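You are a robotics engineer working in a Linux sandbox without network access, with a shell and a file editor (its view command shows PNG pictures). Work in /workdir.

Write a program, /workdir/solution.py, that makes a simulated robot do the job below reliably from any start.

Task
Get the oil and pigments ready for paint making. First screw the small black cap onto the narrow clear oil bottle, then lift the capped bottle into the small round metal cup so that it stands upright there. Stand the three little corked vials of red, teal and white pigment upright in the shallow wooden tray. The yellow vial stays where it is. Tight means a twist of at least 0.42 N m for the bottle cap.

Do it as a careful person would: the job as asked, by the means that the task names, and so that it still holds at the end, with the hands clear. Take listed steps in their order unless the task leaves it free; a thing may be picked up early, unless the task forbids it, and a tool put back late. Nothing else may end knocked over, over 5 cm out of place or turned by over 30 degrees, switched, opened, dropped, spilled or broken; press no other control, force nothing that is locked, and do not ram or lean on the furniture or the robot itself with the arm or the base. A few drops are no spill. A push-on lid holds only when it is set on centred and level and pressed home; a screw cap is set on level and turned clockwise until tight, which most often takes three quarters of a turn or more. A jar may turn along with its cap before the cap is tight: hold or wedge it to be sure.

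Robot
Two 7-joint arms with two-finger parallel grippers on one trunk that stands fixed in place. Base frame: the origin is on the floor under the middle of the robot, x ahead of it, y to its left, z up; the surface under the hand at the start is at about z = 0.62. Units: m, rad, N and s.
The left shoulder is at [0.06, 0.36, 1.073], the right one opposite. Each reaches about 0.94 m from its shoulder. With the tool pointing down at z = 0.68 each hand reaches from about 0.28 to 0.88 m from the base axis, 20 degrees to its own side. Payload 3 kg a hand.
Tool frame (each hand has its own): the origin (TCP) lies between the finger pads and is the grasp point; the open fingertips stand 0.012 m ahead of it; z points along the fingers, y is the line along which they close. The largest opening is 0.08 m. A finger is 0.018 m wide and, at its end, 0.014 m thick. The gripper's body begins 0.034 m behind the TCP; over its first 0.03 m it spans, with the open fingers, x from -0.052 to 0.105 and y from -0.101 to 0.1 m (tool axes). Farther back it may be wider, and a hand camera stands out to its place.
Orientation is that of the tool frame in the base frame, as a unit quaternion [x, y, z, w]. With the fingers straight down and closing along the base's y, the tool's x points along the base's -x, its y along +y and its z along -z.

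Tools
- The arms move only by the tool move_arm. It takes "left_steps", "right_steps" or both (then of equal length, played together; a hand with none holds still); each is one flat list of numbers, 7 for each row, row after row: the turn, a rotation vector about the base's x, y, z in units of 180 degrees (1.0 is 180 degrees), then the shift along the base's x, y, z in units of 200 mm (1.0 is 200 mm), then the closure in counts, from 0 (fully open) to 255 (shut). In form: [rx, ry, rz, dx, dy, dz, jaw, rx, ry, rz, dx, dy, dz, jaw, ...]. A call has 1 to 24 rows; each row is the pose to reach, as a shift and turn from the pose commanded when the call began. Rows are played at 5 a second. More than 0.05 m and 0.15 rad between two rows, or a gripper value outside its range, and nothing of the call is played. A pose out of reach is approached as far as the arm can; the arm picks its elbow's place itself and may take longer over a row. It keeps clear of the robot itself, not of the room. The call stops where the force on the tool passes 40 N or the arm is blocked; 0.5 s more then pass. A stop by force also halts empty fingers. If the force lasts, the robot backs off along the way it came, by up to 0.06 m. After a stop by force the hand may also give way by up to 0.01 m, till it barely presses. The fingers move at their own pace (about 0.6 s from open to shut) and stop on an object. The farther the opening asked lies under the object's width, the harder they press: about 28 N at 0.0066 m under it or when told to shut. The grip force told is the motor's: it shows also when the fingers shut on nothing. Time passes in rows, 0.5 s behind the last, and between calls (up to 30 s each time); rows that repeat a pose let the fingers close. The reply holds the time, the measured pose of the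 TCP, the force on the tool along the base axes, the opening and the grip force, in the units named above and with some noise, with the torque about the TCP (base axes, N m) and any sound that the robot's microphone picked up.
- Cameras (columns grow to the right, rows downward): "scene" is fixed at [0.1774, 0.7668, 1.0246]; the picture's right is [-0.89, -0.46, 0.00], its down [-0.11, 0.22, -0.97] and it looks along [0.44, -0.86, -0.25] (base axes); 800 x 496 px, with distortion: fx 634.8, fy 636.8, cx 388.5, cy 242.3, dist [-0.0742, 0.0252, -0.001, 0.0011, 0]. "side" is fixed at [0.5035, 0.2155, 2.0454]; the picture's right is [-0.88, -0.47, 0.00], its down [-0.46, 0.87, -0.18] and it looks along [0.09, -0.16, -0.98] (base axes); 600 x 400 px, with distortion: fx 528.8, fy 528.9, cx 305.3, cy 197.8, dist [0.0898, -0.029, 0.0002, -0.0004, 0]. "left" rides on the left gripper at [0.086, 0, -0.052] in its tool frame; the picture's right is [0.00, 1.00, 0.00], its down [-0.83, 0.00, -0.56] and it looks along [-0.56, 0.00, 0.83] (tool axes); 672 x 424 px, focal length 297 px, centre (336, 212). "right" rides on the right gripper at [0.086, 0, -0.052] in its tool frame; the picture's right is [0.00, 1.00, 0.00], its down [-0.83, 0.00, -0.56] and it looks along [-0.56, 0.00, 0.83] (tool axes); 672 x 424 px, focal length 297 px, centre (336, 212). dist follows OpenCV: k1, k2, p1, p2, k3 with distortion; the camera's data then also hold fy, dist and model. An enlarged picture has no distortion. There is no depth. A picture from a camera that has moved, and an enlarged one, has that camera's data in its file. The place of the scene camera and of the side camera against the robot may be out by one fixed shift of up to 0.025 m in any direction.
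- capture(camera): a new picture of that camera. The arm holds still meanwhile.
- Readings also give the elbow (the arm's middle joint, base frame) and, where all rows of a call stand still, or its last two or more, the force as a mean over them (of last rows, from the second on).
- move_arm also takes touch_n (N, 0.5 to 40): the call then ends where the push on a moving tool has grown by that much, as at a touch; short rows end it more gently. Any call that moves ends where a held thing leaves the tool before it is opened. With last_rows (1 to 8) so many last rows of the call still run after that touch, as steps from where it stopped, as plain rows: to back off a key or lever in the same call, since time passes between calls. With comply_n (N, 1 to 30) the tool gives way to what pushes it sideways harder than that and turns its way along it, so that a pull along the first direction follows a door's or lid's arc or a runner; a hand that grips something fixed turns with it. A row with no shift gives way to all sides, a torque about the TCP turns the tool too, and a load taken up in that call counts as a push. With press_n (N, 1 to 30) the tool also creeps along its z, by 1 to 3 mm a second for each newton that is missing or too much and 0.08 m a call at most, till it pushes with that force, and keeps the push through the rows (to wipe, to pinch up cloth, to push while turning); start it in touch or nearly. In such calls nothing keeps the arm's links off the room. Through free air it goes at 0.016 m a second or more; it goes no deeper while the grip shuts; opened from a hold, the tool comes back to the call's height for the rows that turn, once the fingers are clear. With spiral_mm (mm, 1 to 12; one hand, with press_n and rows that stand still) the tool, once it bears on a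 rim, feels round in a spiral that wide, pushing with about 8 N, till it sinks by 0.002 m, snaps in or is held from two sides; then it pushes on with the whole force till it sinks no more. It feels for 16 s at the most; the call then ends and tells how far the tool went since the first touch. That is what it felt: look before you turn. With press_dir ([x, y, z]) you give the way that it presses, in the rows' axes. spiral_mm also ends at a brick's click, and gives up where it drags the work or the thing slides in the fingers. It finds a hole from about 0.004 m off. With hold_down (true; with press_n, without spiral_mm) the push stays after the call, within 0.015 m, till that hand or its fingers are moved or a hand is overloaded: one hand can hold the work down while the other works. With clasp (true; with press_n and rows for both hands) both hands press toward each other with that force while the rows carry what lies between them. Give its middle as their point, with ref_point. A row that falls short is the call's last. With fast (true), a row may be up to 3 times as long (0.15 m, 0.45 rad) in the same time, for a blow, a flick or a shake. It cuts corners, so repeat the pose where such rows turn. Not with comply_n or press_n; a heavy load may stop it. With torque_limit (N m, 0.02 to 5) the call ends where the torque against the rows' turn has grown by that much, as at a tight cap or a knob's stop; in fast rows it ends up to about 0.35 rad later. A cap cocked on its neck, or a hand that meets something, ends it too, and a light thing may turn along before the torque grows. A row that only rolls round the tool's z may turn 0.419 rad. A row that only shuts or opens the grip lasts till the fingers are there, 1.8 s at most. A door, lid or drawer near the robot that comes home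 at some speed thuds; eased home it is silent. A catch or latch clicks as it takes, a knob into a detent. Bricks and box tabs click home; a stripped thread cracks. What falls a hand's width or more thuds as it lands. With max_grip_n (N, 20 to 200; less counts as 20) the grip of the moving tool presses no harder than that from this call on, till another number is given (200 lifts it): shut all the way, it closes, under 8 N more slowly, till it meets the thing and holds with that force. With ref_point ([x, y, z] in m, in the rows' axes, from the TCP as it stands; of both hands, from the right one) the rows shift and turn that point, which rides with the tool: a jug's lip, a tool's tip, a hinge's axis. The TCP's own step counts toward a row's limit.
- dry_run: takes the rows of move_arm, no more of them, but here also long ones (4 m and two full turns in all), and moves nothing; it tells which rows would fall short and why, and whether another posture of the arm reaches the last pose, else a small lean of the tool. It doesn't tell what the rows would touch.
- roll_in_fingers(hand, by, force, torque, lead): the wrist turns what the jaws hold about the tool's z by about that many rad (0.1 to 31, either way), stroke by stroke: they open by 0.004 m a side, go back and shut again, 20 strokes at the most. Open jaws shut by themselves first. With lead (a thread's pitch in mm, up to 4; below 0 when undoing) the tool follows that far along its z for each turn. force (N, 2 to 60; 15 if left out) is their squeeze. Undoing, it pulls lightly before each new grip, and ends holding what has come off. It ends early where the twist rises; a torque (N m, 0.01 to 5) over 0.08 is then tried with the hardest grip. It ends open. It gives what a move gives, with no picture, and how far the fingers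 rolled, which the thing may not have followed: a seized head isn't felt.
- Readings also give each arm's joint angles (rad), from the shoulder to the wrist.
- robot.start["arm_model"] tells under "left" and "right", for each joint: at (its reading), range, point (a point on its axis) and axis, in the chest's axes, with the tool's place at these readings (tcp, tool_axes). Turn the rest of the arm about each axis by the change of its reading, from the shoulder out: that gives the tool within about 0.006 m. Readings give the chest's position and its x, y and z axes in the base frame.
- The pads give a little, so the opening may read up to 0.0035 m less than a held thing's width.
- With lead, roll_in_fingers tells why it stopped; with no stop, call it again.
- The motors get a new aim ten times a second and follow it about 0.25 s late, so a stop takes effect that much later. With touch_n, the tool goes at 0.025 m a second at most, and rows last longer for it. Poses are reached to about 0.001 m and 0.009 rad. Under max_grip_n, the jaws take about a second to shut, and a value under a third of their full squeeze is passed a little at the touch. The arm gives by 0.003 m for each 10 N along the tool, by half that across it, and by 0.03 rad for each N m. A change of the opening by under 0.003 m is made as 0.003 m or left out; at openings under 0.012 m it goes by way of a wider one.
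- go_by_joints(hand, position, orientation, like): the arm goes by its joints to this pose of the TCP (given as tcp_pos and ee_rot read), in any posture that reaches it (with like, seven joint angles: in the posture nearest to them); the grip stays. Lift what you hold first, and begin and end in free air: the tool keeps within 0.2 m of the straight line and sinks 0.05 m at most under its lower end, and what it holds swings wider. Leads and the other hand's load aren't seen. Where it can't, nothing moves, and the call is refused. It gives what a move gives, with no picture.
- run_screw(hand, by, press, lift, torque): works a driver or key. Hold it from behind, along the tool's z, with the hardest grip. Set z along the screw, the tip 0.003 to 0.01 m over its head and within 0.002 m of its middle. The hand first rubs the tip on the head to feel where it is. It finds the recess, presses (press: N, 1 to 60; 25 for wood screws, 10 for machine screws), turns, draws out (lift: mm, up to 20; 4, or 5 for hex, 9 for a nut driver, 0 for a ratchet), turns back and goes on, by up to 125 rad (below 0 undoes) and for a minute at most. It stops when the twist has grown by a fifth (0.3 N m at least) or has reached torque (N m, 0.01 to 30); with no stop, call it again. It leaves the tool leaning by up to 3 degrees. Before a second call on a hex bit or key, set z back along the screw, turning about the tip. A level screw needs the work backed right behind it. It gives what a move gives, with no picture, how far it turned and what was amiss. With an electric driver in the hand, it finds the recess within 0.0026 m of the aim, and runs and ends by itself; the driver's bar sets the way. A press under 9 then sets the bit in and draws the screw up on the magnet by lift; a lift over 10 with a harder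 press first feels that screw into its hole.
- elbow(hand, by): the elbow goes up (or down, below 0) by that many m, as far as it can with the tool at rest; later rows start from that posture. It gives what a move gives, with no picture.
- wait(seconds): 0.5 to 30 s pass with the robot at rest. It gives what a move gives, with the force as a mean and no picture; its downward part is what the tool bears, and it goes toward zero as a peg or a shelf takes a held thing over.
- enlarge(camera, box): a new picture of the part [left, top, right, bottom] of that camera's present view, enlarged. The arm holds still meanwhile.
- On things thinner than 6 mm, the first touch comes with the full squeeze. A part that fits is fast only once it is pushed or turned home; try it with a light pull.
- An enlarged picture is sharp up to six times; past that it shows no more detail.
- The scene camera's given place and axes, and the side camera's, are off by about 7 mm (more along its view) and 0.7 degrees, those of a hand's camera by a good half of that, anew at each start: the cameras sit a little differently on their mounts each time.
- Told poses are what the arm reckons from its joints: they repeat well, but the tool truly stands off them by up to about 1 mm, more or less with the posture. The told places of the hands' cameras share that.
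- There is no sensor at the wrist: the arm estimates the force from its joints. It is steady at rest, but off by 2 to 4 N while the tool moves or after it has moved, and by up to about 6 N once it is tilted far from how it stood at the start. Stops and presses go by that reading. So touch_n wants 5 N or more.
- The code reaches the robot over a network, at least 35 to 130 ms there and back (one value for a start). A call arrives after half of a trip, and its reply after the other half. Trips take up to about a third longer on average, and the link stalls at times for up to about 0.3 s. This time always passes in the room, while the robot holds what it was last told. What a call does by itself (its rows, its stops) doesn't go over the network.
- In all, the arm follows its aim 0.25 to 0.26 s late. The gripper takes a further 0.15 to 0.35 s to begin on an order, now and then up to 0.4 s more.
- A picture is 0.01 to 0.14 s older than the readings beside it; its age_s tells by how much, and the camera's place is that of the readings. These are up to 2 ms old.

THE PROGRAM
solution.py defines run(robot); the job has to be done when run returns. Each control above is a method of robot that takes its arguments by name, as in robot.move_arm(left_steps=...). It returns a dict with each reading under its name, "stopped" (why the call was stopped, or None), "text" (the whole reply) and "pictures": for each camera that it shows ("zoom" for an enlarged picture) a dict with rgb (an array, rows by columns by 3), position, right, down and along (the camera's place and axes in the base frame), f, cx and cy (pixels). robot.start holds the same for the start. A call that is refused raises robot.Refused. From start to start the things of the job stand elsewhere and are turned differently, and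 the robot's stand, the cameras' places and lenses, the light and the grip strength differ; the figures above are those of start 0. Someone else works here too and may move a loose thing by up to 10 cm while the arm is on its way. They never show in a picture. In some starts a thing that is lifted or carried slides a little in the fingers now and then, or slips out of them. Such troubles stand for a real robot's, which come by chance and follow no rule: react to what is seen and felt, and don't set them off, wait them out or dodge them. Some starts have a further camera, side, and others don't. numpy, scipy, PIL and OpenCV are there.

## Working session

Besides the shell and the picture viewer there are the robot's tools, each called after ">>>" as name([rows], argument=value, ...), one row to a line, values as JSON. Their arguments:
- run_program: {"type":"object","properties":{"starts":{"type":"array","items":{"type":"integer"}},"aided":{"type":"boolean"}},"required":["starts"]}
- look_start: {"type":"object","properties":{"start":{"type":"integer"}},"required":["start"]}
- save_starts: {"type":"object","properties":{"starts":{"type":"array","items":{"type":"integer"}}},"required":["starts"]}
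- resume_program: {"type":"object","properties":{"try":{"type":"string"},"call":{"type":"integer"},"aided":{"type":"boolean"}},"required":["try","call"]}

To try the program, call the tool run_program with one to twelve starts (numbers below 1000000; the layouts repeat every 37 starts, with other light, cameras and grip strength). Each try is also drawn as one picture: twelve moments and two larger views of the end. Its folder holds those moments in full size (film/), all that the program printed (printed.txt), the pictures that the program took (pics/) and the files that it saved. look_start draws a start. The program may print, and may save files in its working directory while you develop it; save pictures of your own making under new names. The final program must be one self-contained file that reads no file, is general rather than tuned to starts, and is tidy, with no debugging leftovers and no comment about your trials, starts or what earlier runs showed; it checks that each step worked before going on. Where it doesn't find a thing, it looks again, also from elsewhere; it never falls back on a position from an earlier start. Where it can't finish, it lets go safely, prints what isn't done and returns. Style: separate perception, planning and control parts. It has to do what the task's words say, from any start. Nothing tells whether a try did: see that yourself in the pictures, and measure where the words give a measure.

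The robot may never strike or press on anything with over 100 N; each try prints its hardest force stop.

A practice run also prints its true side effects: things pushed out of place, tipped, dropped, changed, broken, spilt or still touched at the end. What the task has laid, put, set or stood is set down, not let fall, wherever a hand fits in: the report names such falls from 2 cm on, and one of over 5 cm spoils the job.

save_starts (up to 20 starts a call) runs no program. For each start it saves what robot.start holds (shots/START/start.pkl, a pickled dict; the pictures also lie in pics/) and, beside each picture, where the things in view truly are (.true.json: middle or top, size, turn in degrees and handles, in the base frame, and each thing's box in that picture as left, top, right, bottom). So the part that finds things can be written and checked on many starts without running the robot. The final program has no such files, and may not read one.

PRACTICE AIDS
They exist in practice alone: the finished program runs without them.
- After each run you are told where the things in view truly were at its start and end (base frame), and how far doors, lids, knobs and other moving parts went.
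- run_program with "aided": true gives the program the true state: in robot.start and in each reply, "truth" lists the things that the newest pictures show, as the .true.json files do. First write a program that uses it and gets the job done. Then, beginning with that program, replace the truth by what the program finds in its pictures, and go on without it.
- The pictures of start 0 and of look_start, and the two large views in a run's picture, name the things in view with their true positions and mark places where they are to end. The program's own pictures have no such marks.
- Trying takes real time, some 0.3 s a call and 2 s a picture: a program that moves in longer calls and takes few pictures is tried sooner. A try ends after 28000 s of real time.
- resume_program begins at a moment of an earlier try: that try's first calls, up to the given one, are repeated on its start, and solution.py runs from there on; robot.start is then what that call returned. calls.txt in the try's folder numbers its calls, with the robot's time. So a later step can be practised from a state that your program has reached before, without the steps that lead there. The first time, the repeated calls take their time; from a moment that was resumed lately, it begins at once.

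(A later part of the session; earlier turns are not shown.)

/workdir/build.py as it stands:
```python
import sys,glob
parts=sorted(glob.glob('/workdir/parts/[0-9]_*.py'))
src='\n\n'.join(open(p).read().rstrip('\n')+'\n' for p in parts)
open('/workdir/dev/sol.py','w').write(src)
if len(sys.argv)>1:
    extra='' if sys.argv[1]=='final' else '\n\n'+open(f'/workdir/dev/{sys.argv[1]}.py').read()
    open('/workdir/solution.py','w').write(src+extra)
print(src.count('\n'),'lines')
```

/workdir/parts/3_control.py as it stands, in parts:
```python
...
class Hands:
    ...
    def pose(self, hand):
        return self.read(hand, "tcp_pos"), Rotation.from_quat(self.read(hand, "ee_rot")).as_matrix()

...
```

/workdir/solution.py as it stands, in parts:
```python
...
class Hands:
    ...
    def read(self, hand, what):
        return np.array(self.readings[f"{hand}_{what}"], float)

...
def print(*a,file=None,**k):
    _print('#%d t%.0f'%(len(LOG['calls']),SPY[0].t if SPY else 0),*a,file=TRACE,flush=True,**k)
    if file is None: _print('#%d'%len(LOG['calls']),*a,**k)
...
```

```bash
cd /workdir && cat parts/0_common.py parts/3_control.py
```

```text
"""Cap the oil bottle, stand it in the metal cup, and stand three pigment vials in the tray.

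The file has four parts: what the things look like and measure, perception (hand cameras),
planning (kinematics, clearances, grips and routes) and control (moves, checks and the job).
"""
import heapq
from collections import Counter
from dataclasses import dataclass, field, replace
from functools import partial
from itertools import combinations, islice, product

import cv2
import numpy as np
from scipy.spatial.transform import Rotation

# ======================================================================================
# The things and the bench
# ======================================================================================

HANDS = ("left", "right")
OTHER = {"left": "right", "right": "left"}
SIDE = {"left": 1.0, "right": -1.0}
UP = np.array([0.0, 0.0, 1.0])
BENCH_Z = 0.62

VIALS = ("red", "teal", "white")
TRAY_HALF = np.array([0.0825, 0.0675])
TRAY_HEIGHT, TRAY_WALL, TRAY_FLOOR = 0.03, 0.008, 0.005
CUP_FLOOR = 0.008
NECK_TOP, RING_HEIGHT, BODY_HEIGHT = 0.168, 0.1512, 0.07
SEATED, PITCH = 0.009, 0.004
FAN_FOOT, FAN_HEAD, FAN_HEAD_HEIGHT, FAN_HEAD_AHEAD = 0.1, 0.14, 0.265, 0.025


@dataclass(frozen=True, eq=False)
class Shape:
    """A round thing as a stack of (radius, bottom, top), where the fingers take it, and how low it is carried.

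    A bottle is carried so high that, should it slip, it stands free of the fingers and is not dragged over.
    """
    stack: tuple
    grip_height: float = 0.0
    grip_width: float = 0.0
    carry_height: float = 0.016

    @property
    def radius(self):
        return self.stack[0][0]

    @property
    def height(self):
        return self.stack[-1][2]


VIAL = Shape(((0.012, 0.0, 0.045), (0.0093, 0.045, 0.057)), 0.035, 0.024)
CAP = Shape(((0.017, 0.0, 0.016),), 0.014, 0.034)
CUP = Shape(((0.04, 0.0, 0.06),))
OPEN_BOTTLE = Shape(((0.032, 0.0, 0.115), (0.026, 0.115, 0.135), (0.017, 0.135, NECK_TOP)), 0.161, 0.028, 0.03)
CAPPED_BOTTLE = Shape(OPEN_BOTTLE.stack[:2] + ((0.017, 0.135, 0.172),), 0.164, 0.034, 0.03)
TRAY = Shape(((float(np.hypot(*TRAY_HALF)), 0.0, TRAY_HEIGHT),))
SHAPES = dict(tray=TRAY, cup=CUP, bottle=OPEN_BOTTLE, red=VIAL, teal=VIAL, yellow=VIAL, white=VIAL, cap=CAP)


@dataclass
class Thing:
    """A loose thing: pos is the middle of its foot, the third column of rot is its axis."""
    name: str
    shape: Shape
    pos: np.ndarray
    rot: np.ndarray = field(default_factory=lambda: np.eye(3))

    @property
    def axis(self):
        return self.rot[:, 2]

    @property
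    def upright(self):
        return self.axis[2] > 0.9

    @property
    def lying(self):
        return abs(self.axis[2]) < 0.7

    @property
    def middle(self):
        return self.pos + self.axis * self.shape.height / 2

    @property
    def top(self):
        return 2 * self.middle - self.sole()

    @property
    def grip_point(self):
        return self.pos + self.axis * min(self.shape.grip_height, np.inf if self.upright else BODY_HEIGHT)

    @property
    def grip_width(self):
        return self.shape.grip_width if self.upright else 2 * self.shape.radius

    def sole(self, up=UP):
        """The point under the thing's middle that is level with its lowest point."""
        return self.middle - up * (abs(self.axis @ up) * self.shape.height / 2 + norm(np.cross(self.axis, up)) * self.shape.radius)

    def turned(self, rotation):
        return replace(self, pos=self.middle + rotation @ (self.pos - self.middle), rot=rotation @ self.rot)

    def local(self, points):
        return (points - self.pos) @ self.rot

    def seen_from(self, pos, rot):
        """The thing in the frame of a tool at that pose."""
        return replace(self, pos=(self.pos - pos) @ rot, rot=rot.T @ self.rot)

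    def carried_to(self, pos, rot):
        """The thing, given in the tool's frame, with the tool at that pose."""
        return replace(self, pos=pos + rot @ self.pos, rot=rot @ self.rot)


@dataclass
class Bench:
    """The bench top's corners, the fan's foot, and the footprints of whatever else stands on it."""
    low: np.ndarray
    high: np.ndarray
    fan: np.ndarray = None
    clutter: tuple = ()

    def holds(self, points, margin):
        return ((points[..., :2] >= self.low + margin) & (points[..., :2] <= self.high - margin)).all(-1)


class Trouble(Exception):
    """A step did not go as planned; the job looks again and starts that step anew."""


class Impasse(Trouble):
    """A step can't be begun as things are."""


def norm(v):
    return np.linalg.norm(v, axis=-1)


def unit(v):
    return v / np.maximum(norm(v), 1e-12)[..., None]


def ramp(value, low, high):
    return np.clip((value - low) / (high - low), 0, 1)


def turn(vector):
    """Rotation matrices from rotation vectors of any batch shape."""
    vector = np.asarray(vector, float)
    return Rotation.from_rotvec(vector.reshape(-1, 3)).as_matrix().reshape(vector.shape + (3,))


def turn_between(start, end):
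    """Rotation vectors, in base axes, that take the orientations start to end."""
    delta = end @ np.swapaxes(start, -1, -2)
    return Rotation.from_matrix(delta.reshape(-1, 3, 3)).as_rotvec().reshape(delta.shape[:-1])


def yawed(angle):
    return turn(np.multiply.outer(angle, UP))


def aligning(axis, target=UP):
    """The smallest rotation that lays axis along target."""
    return turn(unit(np.cross(axis, target)) * np.arccos(np.clip(axis @ target, -1, 1)))


def tool_rotation(heading, tilt):
    """Fingers down and closing across heading, then swung toward heading by tilt.

    The camera is on the low side of the hand for a positive tilt, on the high side for a negative one.
    """
    return yawed(heading) @ turn(np.multiply.outer(tilt, [0.0, -1.0, 0.0])) @ np.diag([-1.0, 1.0, -1.0])
# ======================================================================================
# Control: moves
# ======================================================================================

class Hands:
    """The robot's two arms: their readings, and moves given as poses in the base frame."""

    def __init__(self, robot):
        self.robot, self.readings = robot, robot.start
        self.arms = {hand: Arm(robot.start, hand) for hand in HANDS}
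        self.jaw = dict.fromkeys(HANDS, WIDEST)
        self.aim = {hand: self.pose(hand) for hand in HANDS}

    def read(self, hand, what):
        return np.array(self.readings[f"{hand}_{what}"], float)

    def pose(self, hand):
        return self.read(hand, "tcp_pos"), Rotation.from_quat(self.read(hand, "ee_rot")).as_matrix()

    def joints(self, hand):
        return self.read(hand, "joint angles")

    def opening(self, hand):
        return float(self.read(hand, "opening"))

    def balls(self, hand):
        return self.arms[hand].balls(self.joints(hand), self.opening(hand))

    def play(self, hand, turns, shifts, **options):
        """One call of move_arm. Returns why it stopped, or None."""
        counts = np.clip(255 * (1 - self.jaw[hand] / WIDEST), 0, 255)
        rows = np.c_[np.divide(turns, np.pi), np.divide(shifts, 0.2), np.full(len(turns), counts)]
        self.readings = self.robot.move_arm(**{f"{hand}_steps": rows.ravel().tolist()}, **options)
        pos, rot = self.aim[hand]
        off_course = self.readings["stopped"] or "press_n" in options or "out of reach" in self.readings["text"]
        self.aim[hand] = self.pose(hand) if off_course else (pos + shifts[-1], turn(turns[-1]) @ rot)
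        return self.readings["stopped"]

    def stay(self, hand, rows, **options):
        return self.play(hand, np.zeros((rows, 3)), np.zeros((rows, 3)), **options)

    def follow(self, hand, positions, rotations, step=0.025, **options):
        """Go through the poses in rows of at most step. Returns why the move stopped, or None."""
        pos, rot = self.aim[hand]
        positions, rotations = np.vstack([pos, positions]), np.concatenate([rot[None], rotations])
        turns = turn_between(rotations[:-1], rotations[1:])
        rows = np.maximum(norm(np.diff(positions, axis=0)) / step, norm(turns) / min(0.14, 5 * step + 0.02)) + 1e-6
        marks = np.r_[0, np.cumsum(rows)]
        at = np.interp(np.linspace(0, marks[-1], int(np.ceil(marks[-1])) + 1)[1:], marks, np.arange(len(marks)))
        leg = np.minimum(at.astype(int), len(rows) - 1)
        share = (at - leg)[:, None]
        path = positions[leg] + share * (positions[leg + 1] - positions[leg])
        facing = turn(share * turns[leg]) @ rotations[leg]
        for first in range(0, len(path), 24):
            part = slice(first, first + 24)
            pos, rot = self.aim[hand]
            if norm(path[first] - pos) > 0.05 or norm(turn_between(rot, facing[first])) > 0.15:
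                return "the way is out of reach"
            stopped = self.play(hand, turn_between(rot, facing[part]), path[part] - pos, **options)
            if stopped:
                return stopped
        return None

    def move(self, hand, pos, rot=None, step=0.025, **options):
        return self.follow(hand, pos[None], (self.aim[hand][1] if rot is None else rot)[None], step, **options)

    def settle(self, hand, pos, rot, tolerance):
        """Close the last small gap to a pose in free air, aiming past it by what the arm lags."""
        for _ in range(2):
            (at, facing), (aim_pos, aim_rot) = self.pose(hand), self.aim[hand]
            if norm((pos - at)[:2]) < tolerance and norm(pos - at) < 2 * tolerance and norm(turn_between(facing, rot)) < 0.012:
                return
            if norm(pos - aim_pos) < tolerance / 2:
                expect_free(self.move(hand, aim_pos + 0.7 * (pos - at), rot, 0.01))
            else:
                expect_free(self.move(hand, pos, rot, 0.01))
        if norm(pos - self.pose(hand)[0]) > 0.004:
            raise Trouble(f"the {hand} hand does not reach its place")

    def set_opening(self, hand, width):
        self.jaw[hand] = width
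        self.stay(hand, 1)

    def go(self, hand, postures):
        """Go by the joints through the postures, in stretches short enough to keep to the planned line."""
        for posture in postures:
            start = self.joints(hand)
            for joints in np.linspace(start, posture, 2 + int(np.abs(posture - start)[:6].max() / 1.2))[1:]:
                expect_free(self.go_stretch(hand, joints))

    def go_stretch(self, hand, joints):
        """Where the robot refuses a move by the joints, the tool feels its way along the same line in rows."""
        pos, rot = self.arms[hand].pose(joints)
        try:
            self.readings = self.robot.go_by_joints(hand=hand, position=pos.tolist(), like=joints.tolist(),
                                                    orientation=Rotation.from_matrix(rot).as_quat().tolist())
        except self.robot.Refused:
            return self.follow(hand, *self.arms[hand].pose(np.linspace(self.joints(hand), joints, 13)[1:]), touch_n=15)
        self.aim[hand] = self.pose(hand) if self.readings["stopped"] else (pos, rot)
        return self.readings["stopped"]

    def twist(self, hand):
        """The torque about the vertical between that hand and the other, as both of them feel it."""
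        return (self.read(hand, "ft_torque")[2] - self.read(OTHER[hand], "ft_torque")[2]) / 2


def expect_free(stopped):
    if stopped:
        raise Trouble(f"a move was stopped: {stopped}")


# ======================================================================================
# Control: skills
# ======================================================================================

class Worker:
    """Looks, picks, carries and screws, checking each step."""
    SURVEY = ((0.55, 0.08, 1.03, 45, -15), (0.52, 0.18, 0.93, -15, 0), (0.55, 0.12, 1.05, -70, -15))
    NEARBY = 0.15
    TIGHT = 0.42

    def __init__(self, robot):
        self.robot, self.hands, self.eyes = robot, Hands(robot), Eyes()
        self.loads = dict.fromkeys(HANDS)
        self.ways_out = {hand: [] for hand in HANDS}
        self.tried, self.missing = [], set()
        self.latest, self.screwed = HANDS[0], False

    @property
    def things(self):
        return self.eyes.things

    def carried(self):
        return {load.held.name for load in self.loads.values() if load}

    def load_now(self, hand):
        return self.loads[hand].held.carried_to(*self.hands.pose(hand))

    def unload(self, hand):
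        """From now on the hand carries nothing, and what it carried has to be sought."""
        self.eyes.dropped(self.load_now(hand))
        self.loads[hand] = None

    # ---- looking

    def view(self, hand, picture=None):
        hands, other = self.hands, OTHER[hand]
        picture = picture or self.robot.capture(camera=hand)["pictures"][hand]
        other_arm = np.vstack([hands.balls(other), screen_balls([self.load_now(other)] if self.loads[other] else [])])
        return self.eyes.tune(View(hand, picture, hands.pose(hand), hands.opening(hand), other_arm,
                                   self.loads[hand] and self.load_now(hand)))

    def survey(self):
        """Picture the bench from high up with both hands, and find everything on it."""
        views = [self.view(hand, self.robot.start["pictures"].get(hand)) for hand in HANDS]
        rests = {hand: arm.pose(arm.rest) for hand, arm in self.hands.arms.items()}
        self.hands.move(HANDS[1], *rests[HANDS[1]], step=0.045)
        for hand in HANDS:
            for pos, rot in [viewpoint(hand, *place) for place in self.SURVEY] + [rests[hand]]:
                self.hands.move(hand, pos, rot, 0.045)
                views.append(self.view(hand))
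        self.eyes.survey(views)

    def look(self, hand, name, insist=False):
        """Look afresh with that hand's camera, and with the other's if the named thing doesn't show or one is lost.

        Returns whether anything has been moved.
        """
        views, seen, skip, before = [], {None}, self.carried() | self.missing, dict(self.things)
        for camera in (hand, OTHER[hand]):
            views.append(self.view(camera))
            seen |= self.eyes.update(views[-1], skip) | self.eyes.search(views, skip, self.NEARBY)
            if self.loads[camera]:
                self.loads[camera].held = self.eyes.measure_load(views[-1]).seen_from(*self.hands.pose(camera))
            if name in seen and self.eyes.lost <= skip:
                break
        if insist and name not in seen:
            self.eyes.lost.add(name)
            self.eyes.search(views, skip, self.NEARBY)
        if name in self.eyes.lost:
            raise Trouble(f"the {name} is not to be seen where it was")
        return any(norm(self.things[name].middle - thing.middle) > 0.015 for name, thing in before.items())

    def overview(self):
        """Look over the bench from more and more places, until each thing has shown or the places are used up."""
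        self.rest_both()
        views, unseen = [], set(self.eyes.shapes)
        for hand, *pose in [(hand,) for hand in HANDS] + plan_viewpoints():
< truncated lines 366-462 >
...[-1], np.zeros(3)))
        self.loads[grasp.hand] = replace(grasp.load, width=self.hands.opening(grasp.hand))
        self.ways_out[grasp.hand].clear()

    def check_grip(self, hand, stopped=None):
        """Feel that the fingers still hold the load, and by the same part."""
        hands, load = self.hands, self.loads[hand]
        if "left the tool" in str(hands.readings["stopped"]):
            hands.stay(hand, 3)
        if hands.opening(hand) < load.width / 2:
            self.unload(hand)
            raise Trouble(f"the {load.held.name} slipped out of the fingers")
        if load.held.shape is VIAL and hands.opening(hand) < load.width - 0.004:
            load.held, load.width = load.hanging(*hands.pose(hand)), hands.opening(hand)
            self.look(hand, None)
            raise Trouble(f"the {load.held.name} has slid and hangs by its cork")
        expect_free(stopped)

    def carry(self, hand, planner, target=None):
        """Carry the load to above its place, following the target with the camera. Returns the place."""
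        hands = self.hands
        for _ in range(4):
            here = Grasp(hand, *hands.aim[hand], hands.joints(hand)[None], 0.0, self.loads[hand])
            plan = planner(self.space(hand), [here])
            if not plan:
                raise Trouble(f"no free way for the {here.load.held.name}")
            route, foot = lowered(self.space(hand), *plan), plan[1].foot
            anchor = target and self.things[target].local(foot)
            guard = {"touch_n": 7} if route.pos[0, 2] < here.pos[2] - 0.002 else {}
            self.check_grip(hand, hands.move(hand, route.pos[0], route.rot[0], 0.005 if guard else 0.015, **guard))
            far = int(np.sum(norm((route.pos - route.pos[-1])[:, :2]) > 0.12))
            parts = [slice(far), slice(far, None)] if target and far > 4 else [slice(None)]
            sole = here.load.sole
            for part in parts:
                if norm(here.load.sole - sole) > 0.007:
                    raise Trouble(f"the {here.load.held.name} has slid in the fingers")
                for stretch in stretches(self.space(hand), here.load, route.pos[part], route.rot[part]):
                    self.check_grip(hand, hands.follow(hand, *stretch, 0.02))
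                changed = self.look(hand, target)
                if target:
                    foot = self.things[target].pos + self.things[target].rot @ anchor
                if changed or norm(foot - route.foot) > 0.008:
                    break
            else:
                return foot
        raise Trouble("things keep moving")

    def line_up(self, hand, foot):
        """Bring the load level and exactly over the place. Returns the tool's pose with the load set down."""
        load, (pos, rot) = self.loads[hand], self.hands.aim[hand]
        rot = aligning(rot @ load.up) @ rot
        down = foot - rot @ load.sole
        self.hands.settle(hand, np.r_[down[:2], pos[2]], rot, 0.0006 if load.held.shape is CAP else 0.001)
        self.check_grip(hand)
        return down, rot

    def lower(self, hand, down, rot, beyond):
        """Lower the load until it bears. Returns how far above the pose down that was."""
        hands = self.hands
        self.ways_out[hand].append(np.r_[down[:2], max(hands.pose(hand)[0][2], down[2] + HOVER)])
        stopped = hands.pose(hand)[0][2] > down[2] + 0.012 and hands.move(hand, down + 0.01 * UP, rot, 0.005, touch_n=7)
        self.check_grip(hand)
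        if not stopped:
            stopped = hands.move(hand, down - beyond * UP, rot, 0.0015, touch_n=5)
            self.check_grip(hand)
        return hands.pose(hand)[0][2] - down[2] if stopped else -np.inf

    def set_down(self, hand, foot):
        name = self.loads[hand].held.name
        if not abs(self.lower(hand, *self.line_up(hand, foot), 0.02)) < 0.02:
            raise Trouble(f"the {name} did not come to rest where it should")
        self.eyes.note(self.eyes.rested(self.load_now(hand)), 0.003)
        self.let_go(hand)
        self.look(hand, name, insist=True)

    def transfer(self, grasp, planner, target=None):
        self.rest(OTHER[grasp.hand])
        self.pick(grasp)
        if target:
            self.look(grasp.hand, target)
        self.set_down(grasp.hand, self.carry(grasp.hand, planner, target))

    def shift(self, grasp, route, heights=BENCH_HEIGHTS):
        """Move a thing to another spot of the bench."""
        self.transfer(grasp, partial(plan_route, goal=Goal(route.foot[None], np.zeros(1), heights)))

    def stand_up(self, *things):
        """Do the next step toward standing one of the fallen things up."""
        for thing in things:
            plan = plan_righting(self.spaces(), thing)
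            if plan:
                return self.shift(*plan)
        raise Impasse(f"no way to stand the {things[0].name} up")

    def deliver(self, things, target, goal_of):
        """Take one of the things to the target, or first to a spot from which that can be done."""
        goal = goal_of()
        plan = plan_delivery(self.spaces(), things, goal)
        if not plan:
            raise Impasse(f"no way to bring the {' or the '.join(thing.name for thing in things)} to the {target}")
        if norm(goal.feet - plan[1].foot).min() > 1e-6:
            return self.shift(*plan)
        known = self.things[target].pos

        def planner(space, grasps):
            unmoved = norm(self.things[target].pos - known) < 0.008
            return unmoved and plan_route(space, grasps, goal) or plan_route(space, grasps, goal_of())

        return self.transfer(plan[0], planner, target)

    def put_aside(self, hand):
        self.back_out(hand)
        thing = self.load_now(hand)
        spots = free_spots(self.eyes.bench, self.space(hand).things, thing, thing.pos, 120)[::3]
        self.set_down(hand, self.carry(hand, partial(plan_route, goal=bench_goal(spots, thing.pos, BENCH_HEIGHTS + (0.2,)))))

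    def put_straight_down(self, hand):
        pos, rot = self.hands.aim[hand]
        self.lower(hand, pos + (BENCH_Z - self.load_now(hand).sole()[2]) * UP, rot, 0.015)
        self.unload(hand)

    def free_hands(self):
        """Set down whatever is carried, on a free spot or else where it is, and let go with both hands."""
        for hand in (self.latest, OTHER[self.latest]):
            for put_down in (self.put_aside, self.put_aside, self.put_straight_down):
                if self.loads[hand]:
                    self.attempt(put_down, hand)
            self.attempt(self.let_go, hand)
            self.attempt(self.rest, hand)

    def attempt(self, action, *arguments):
        """Do something that may go wrong. Returns what went wrong, or None."""
        try:
            action(*arguments)
        except (Trouble, self.robot.Refused) as trouble:
            print("Trouble:", trouble)
            return trouble
        return None

    # ---- the cap

    def hold_bottle(self, hold):
        back = -HOLD_STANDOFF * unit(hold.rot[:, 2] * (1, 1, 0))
        self.take_hold(hold, (back + HOLD_RISE * UP, back, np.zeros(3)))
        self.eyes.note(self.things["bottle"], 0.004)

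    def seat_cap(self, hand):
        """Set the carried cap on the neck so that it sinks to the start of the thread."""
        hands = self.hands
        foot = self.carry(hand, lambda space, grasps: plan_cap_route(space, grasps, self.things["bottle"]), "bottle")
        down, rot = self.line_up(hand, foot)
        height = self.lower(hand, down - SEATED * UP, rot, 0.006)
        if height > SEATED / 2:
            hands.stay(hand, 10, press_n=8, spiral_mm=6)
            self.check_grip(hand)
            height = hands.pose(hand)[0][2] - down[2] + SEATED
        if not abs(height) < SEATED / 2:
            raise Trouble("the cap does not sit on the neck")

    def regrip_cap(self, hand, pos, rot):
        """Close the opened fingers on the cap again, from that pose."""
        expect_free(self.hands.move(hand, pos, rot))
        self.close_on(hand, "cap", CAP.grip_width)

    def turn_cap(self, hand, start, limit):
        """Turn the gripped cap clockwise by one stroke, or until it takes the twist limit. Returns whether it does."""
        hands, slack = self.hands, self.hands.twist(hand)
        stiff = hands.play(hand, np.outer(np.linspace(0, -STROKE, 15)[1:], UP), np.zeros((14, 3)),
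                           press_n=4 if self.screwed else 6, torque_limit=0.3)
        for _ in range(12 if stiff else 0):
            if hands.twist(hand) - slack > limit:
                return True
            if turn_between(hands.pose(hand)[1], start)[2] > STROKE + 0.15:
                break
            hands.play(hand, [-0.06 * UP], [np.zeros(3)])
        return False

    def screw_cap(self, hand):
        """Turn the seated cap, stroke by stroke, until it takes well over the twist asked for."""
        hands, load, cap, rot = self.hands, self.loads[hand], self.load_now(hand), self.hands.pose(hand)[1]
        pos, start = cap.grip_point, aligning(-rot[:, 2]) @ rot
        self.unload(hand)
        if norm(pos - hands.pose(hand)[0]) > 0.0015 or norm(turn_between(rot, start)) > 0.03:
            hands.set_opening(hand, CAP.grip_width + RELEASE_PLAY)
            self.regrip_cap(hand, pos, start)
        for _ in range(10):
            if self.turn_cap(hand, start, self.TIGHT + 0.22 if self.screwed else 0.25) and not self.screwed:
                self.loads[hand] = replace(load, held=cap.seen_from(pos, start))
                hands.move(hand, pos, start)
                raise Trouble("the cap sits cocked on the neck")
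            turned, loaded = turn_between(hands.pose(hand)[1], start)[2], hands.twist(hand)
            self.screwed = self.screwed or turned > STROKE / 2
            hands.set_opening(hand, CAP.grip_width + RELEASE_PLAY)
            if loaded - hands.twist(hand) > self.TIGHT + 0.1:
                return self.eyes.capped()
            pos = pos - PITCH * turned / (2 * np.pi) * UP
            self.regrip_cap(hand, pos, start)
        self.screwed = False
        raise Trouble("the cap does not get tight")


# ======================================================================================
# Control: the job
# ======================================================================================

class Job:
    """The task's steps in their order. Each is begun anew, from what is seen, until it is done."""
    PATIENCE, TROUBLE_COST, IMPASSE_COST = 42, 3, 14

    def __init__(self, worker):
        self.worker, self.things = worker, worker.things
        self.bottle_placed = self.checked = False

    def cap_bottle(self):
        worker = self.worker
        bottle, cap = worker.find("bottle", "cap")
        fallen = [thing for thing in (bottle, cap) if not thing.upright]
        if fallen:
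            return worker.stand_up(*fallen)
        worker.screwed = worker.screwed and cap.pos[2] > BENCH_Z + BODY_HEIGHT
        capping = plan_capping(worker.spaces(), bottle, cap)
        move = (not capping or capping.cost > 5 and not self.bottle_placed) and plan_work_spot(worker.spaces(), bottle, cap)
        if move:
            worker.shift(*move, OPEN_BOTTLE_HEIGHTS)
        elif not capping:
            raise Impasse("no way to hold the bottle and reach it with the cap")
        self.bottle_placed = True
        if not move:
            holder, turner = capping.hold.hand, capping.grasp.hand
            worker.rest(turner)
            worker.hold_bottle(capping.hold)
            worker.pick(capping.grasp)
            if not worker.screwed:
                worker.seat_cap(turner)
            worker.screw_cap(turner)
            worker.let_go(turner)
            worker.rest(turner)
            worker.let_go(holder)
        return None

    def bottle_into_cup(self):
        worker = self.worker
        bottle, _ = worker.find("bottle", "cup")
        if self.in_cup():
            return
        if bottle.upright:
            worker.deliver([bottle], "cup", lambda: cup_goal(worker.spaces(), self.things["cup"]))
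        else:
            worker.stand_up(bottle)

    def vial_into_tray(self):
        worker = self.worker
        waiting = [name for name in VIALS if not self.in_tray(name)]
        _, *vials = worker.find("tray", *([name for name in waiting if name not in worker.missing] or waiting))
        vials = [vial for vial in vials if vial.upright and not self.in_tray(vial.name)]
        if vials:
            worker.deliver(vials, "tray", lambda: tray_goal(worker.spaces(), self.things["tray"], vials))

    def stand_vial_up(self):
        self.worker.stand_up(*self.worker.find(*self.fallen_vials()))

    def check(self):
        self.worker.overview()
        self.worker.rest_both()
        self.checked = True

    def stands(self, name):
        return name not in self.worker.eyes.lost and self.things[name].upright

    def fallen_vials(self):
        return [name for name in VIALS if name not in self.worker.eyes.lost and not self.things[name].upright]

    def in_cup(self):
        return self.stands("bottle") and "cup" in self.things and norm((self.things["bottle"].pos - self.things["cup"].pos)[:2]) < 0.02

    def in_tray(self, name):
        return (self.stands(name) and "tray" in self.things
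                and (np.abs(self.things["tray"].local(self.things[name].pos)[:2]) < TRAY_HALF - TRAY_WALL).all())

    def open_steps(self):
        """What is not done yet, in the order of the job, each with the step that does it if there is one."""
        capped, waiting = "cap" not in self.worker.eyes.shapes, [name for name in VIALS if not self.in_tray(name)]
        steps = [(capped, "the cap is not tight on the bottle", self.cap_bottle),
                 (self.in_cup(), "the bottle does not stand in the cup", capped and self.bottle_into_cup),
                 (not self.fallen_vials(), "a vial lies on its side", self.stand_vial_up),
                 (not waiting, f"vials that do not stand in the tray: {', '.join(waiting)}", self.vial_into_tray),
                 (self.checked, "the hands are not back and the work is not checked", self.check)]
        return {text: step for done, text, step in steps if not done}

    def do(self):
        worker, spent = self.worker, Counter()
        while steps := [(text, step) for text, step in self.open_steps().items() if step and spent[text] < self.PATIENCE]:
            text, step = steps[0]
            self.checked = False
            trouble = worker.attempt(step)
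            spent[text] += self.IMPASSE_COST if isinstance(trouble, Impasse) else self.TROUBLE_COST if trouble else 1
            if trouble:
                worker.free_hands()
            if trouble and spent[text] < self.PATIENCE:
                worker.attempt(worker.overview)


def run(robot):
    job = Job(Worker(robot))
    if not job.worker.attempt(job.worker.survey):
        job.do()
    for text in job.open_steps():
        print("Not done:", text)
```

```bash
cd /workdir && python3 build.py final && cp solution.py old/final_a.py && python3 - <<'E'
import ast,re,collections
src=open('solution.py').read()
t=ast.parse(src)
names=collections.Counter()
for n in ast.walk(t):
    if isinstance(n,ast.Name) and isinstance(n.ctx,ast.Load): names[n.id]+=1
    if isinstance(n,ast.Attribute) and isinstance(n.ctx,ast.Load): names[n.attr]+=1
    if isinstance(n,ast.keyword) and n.arg: names[n.arg]+=0
defs=[]
for n in ast.walk(t):
    if isinstance(n,(ast.FunctionDef,ast.ClassDef)): defs.append((n.name,n.lineno))
    if isinstance(n,ast.Name) and isinstance(n.ctx,ast.Store): defs.append((n.id,n.lineno))
    if isinstance(n,ast.Attribute) and isinstance(n.ctx,ast.Store): defs.append((n.attr,n.lineno))
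    if isinstance(n,(ast.Import,ast.ImportFrom)):
        for a in n.names: defs.append(((a.asname or a.name).split('.')[0],n.lineno))
print([d for d in defs if not names[d[0]] and not d[0].startswith('_')])
# unused params / locals per function
for f in ast.walk(t):
    if isinstance(f,ast.FunctionDef):
        loads={n.id for n in ast.walk(f) if isinstance(n,ast.Name) and isinstance(n.ctx,ast.Load)}
        st={n.id for n in ast.walk(f) if isinstance(n,ast.Name) and isinstance(n.ctx,ast.Store)}|{a.arg for a in f.args.args}
        u=[s for s in st-loads if s not in('_','self')]
        if u: print(f.name,f.lineno,u)
print(max(len(l) for l in src.splitlines()), len(src))
print(re.findall(r'open\(|pickle|import os|truth|print\(.*',src))
E
```

```text
2115 lines
[('run', 2110), ('aim_rot', 1593)]
settle 1590 ['aim_rot']
139 105186
['print("Trouble:", trouble)', 'print("Not done:", text)']
```

```bash
cd /workdir && python3 - <<'E'
p='parts/3_control.py'
s=open(p).read()
old="(at, facing), (aim_pos, aim_rot) = self.pose(hand), self.aim[hand]"
assert s.count(old)==1
s=s.replace(old,"(at, facing), aim_pos = self.pose(hand), self.aim[hand][0]")
open(p,'w').write(s)
E
python3 build.py final && cp solution.py old/final_a.py && python3 -c "import ast;ast.parse(open('solution.py').read())"
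```

```text
2115 lines
```

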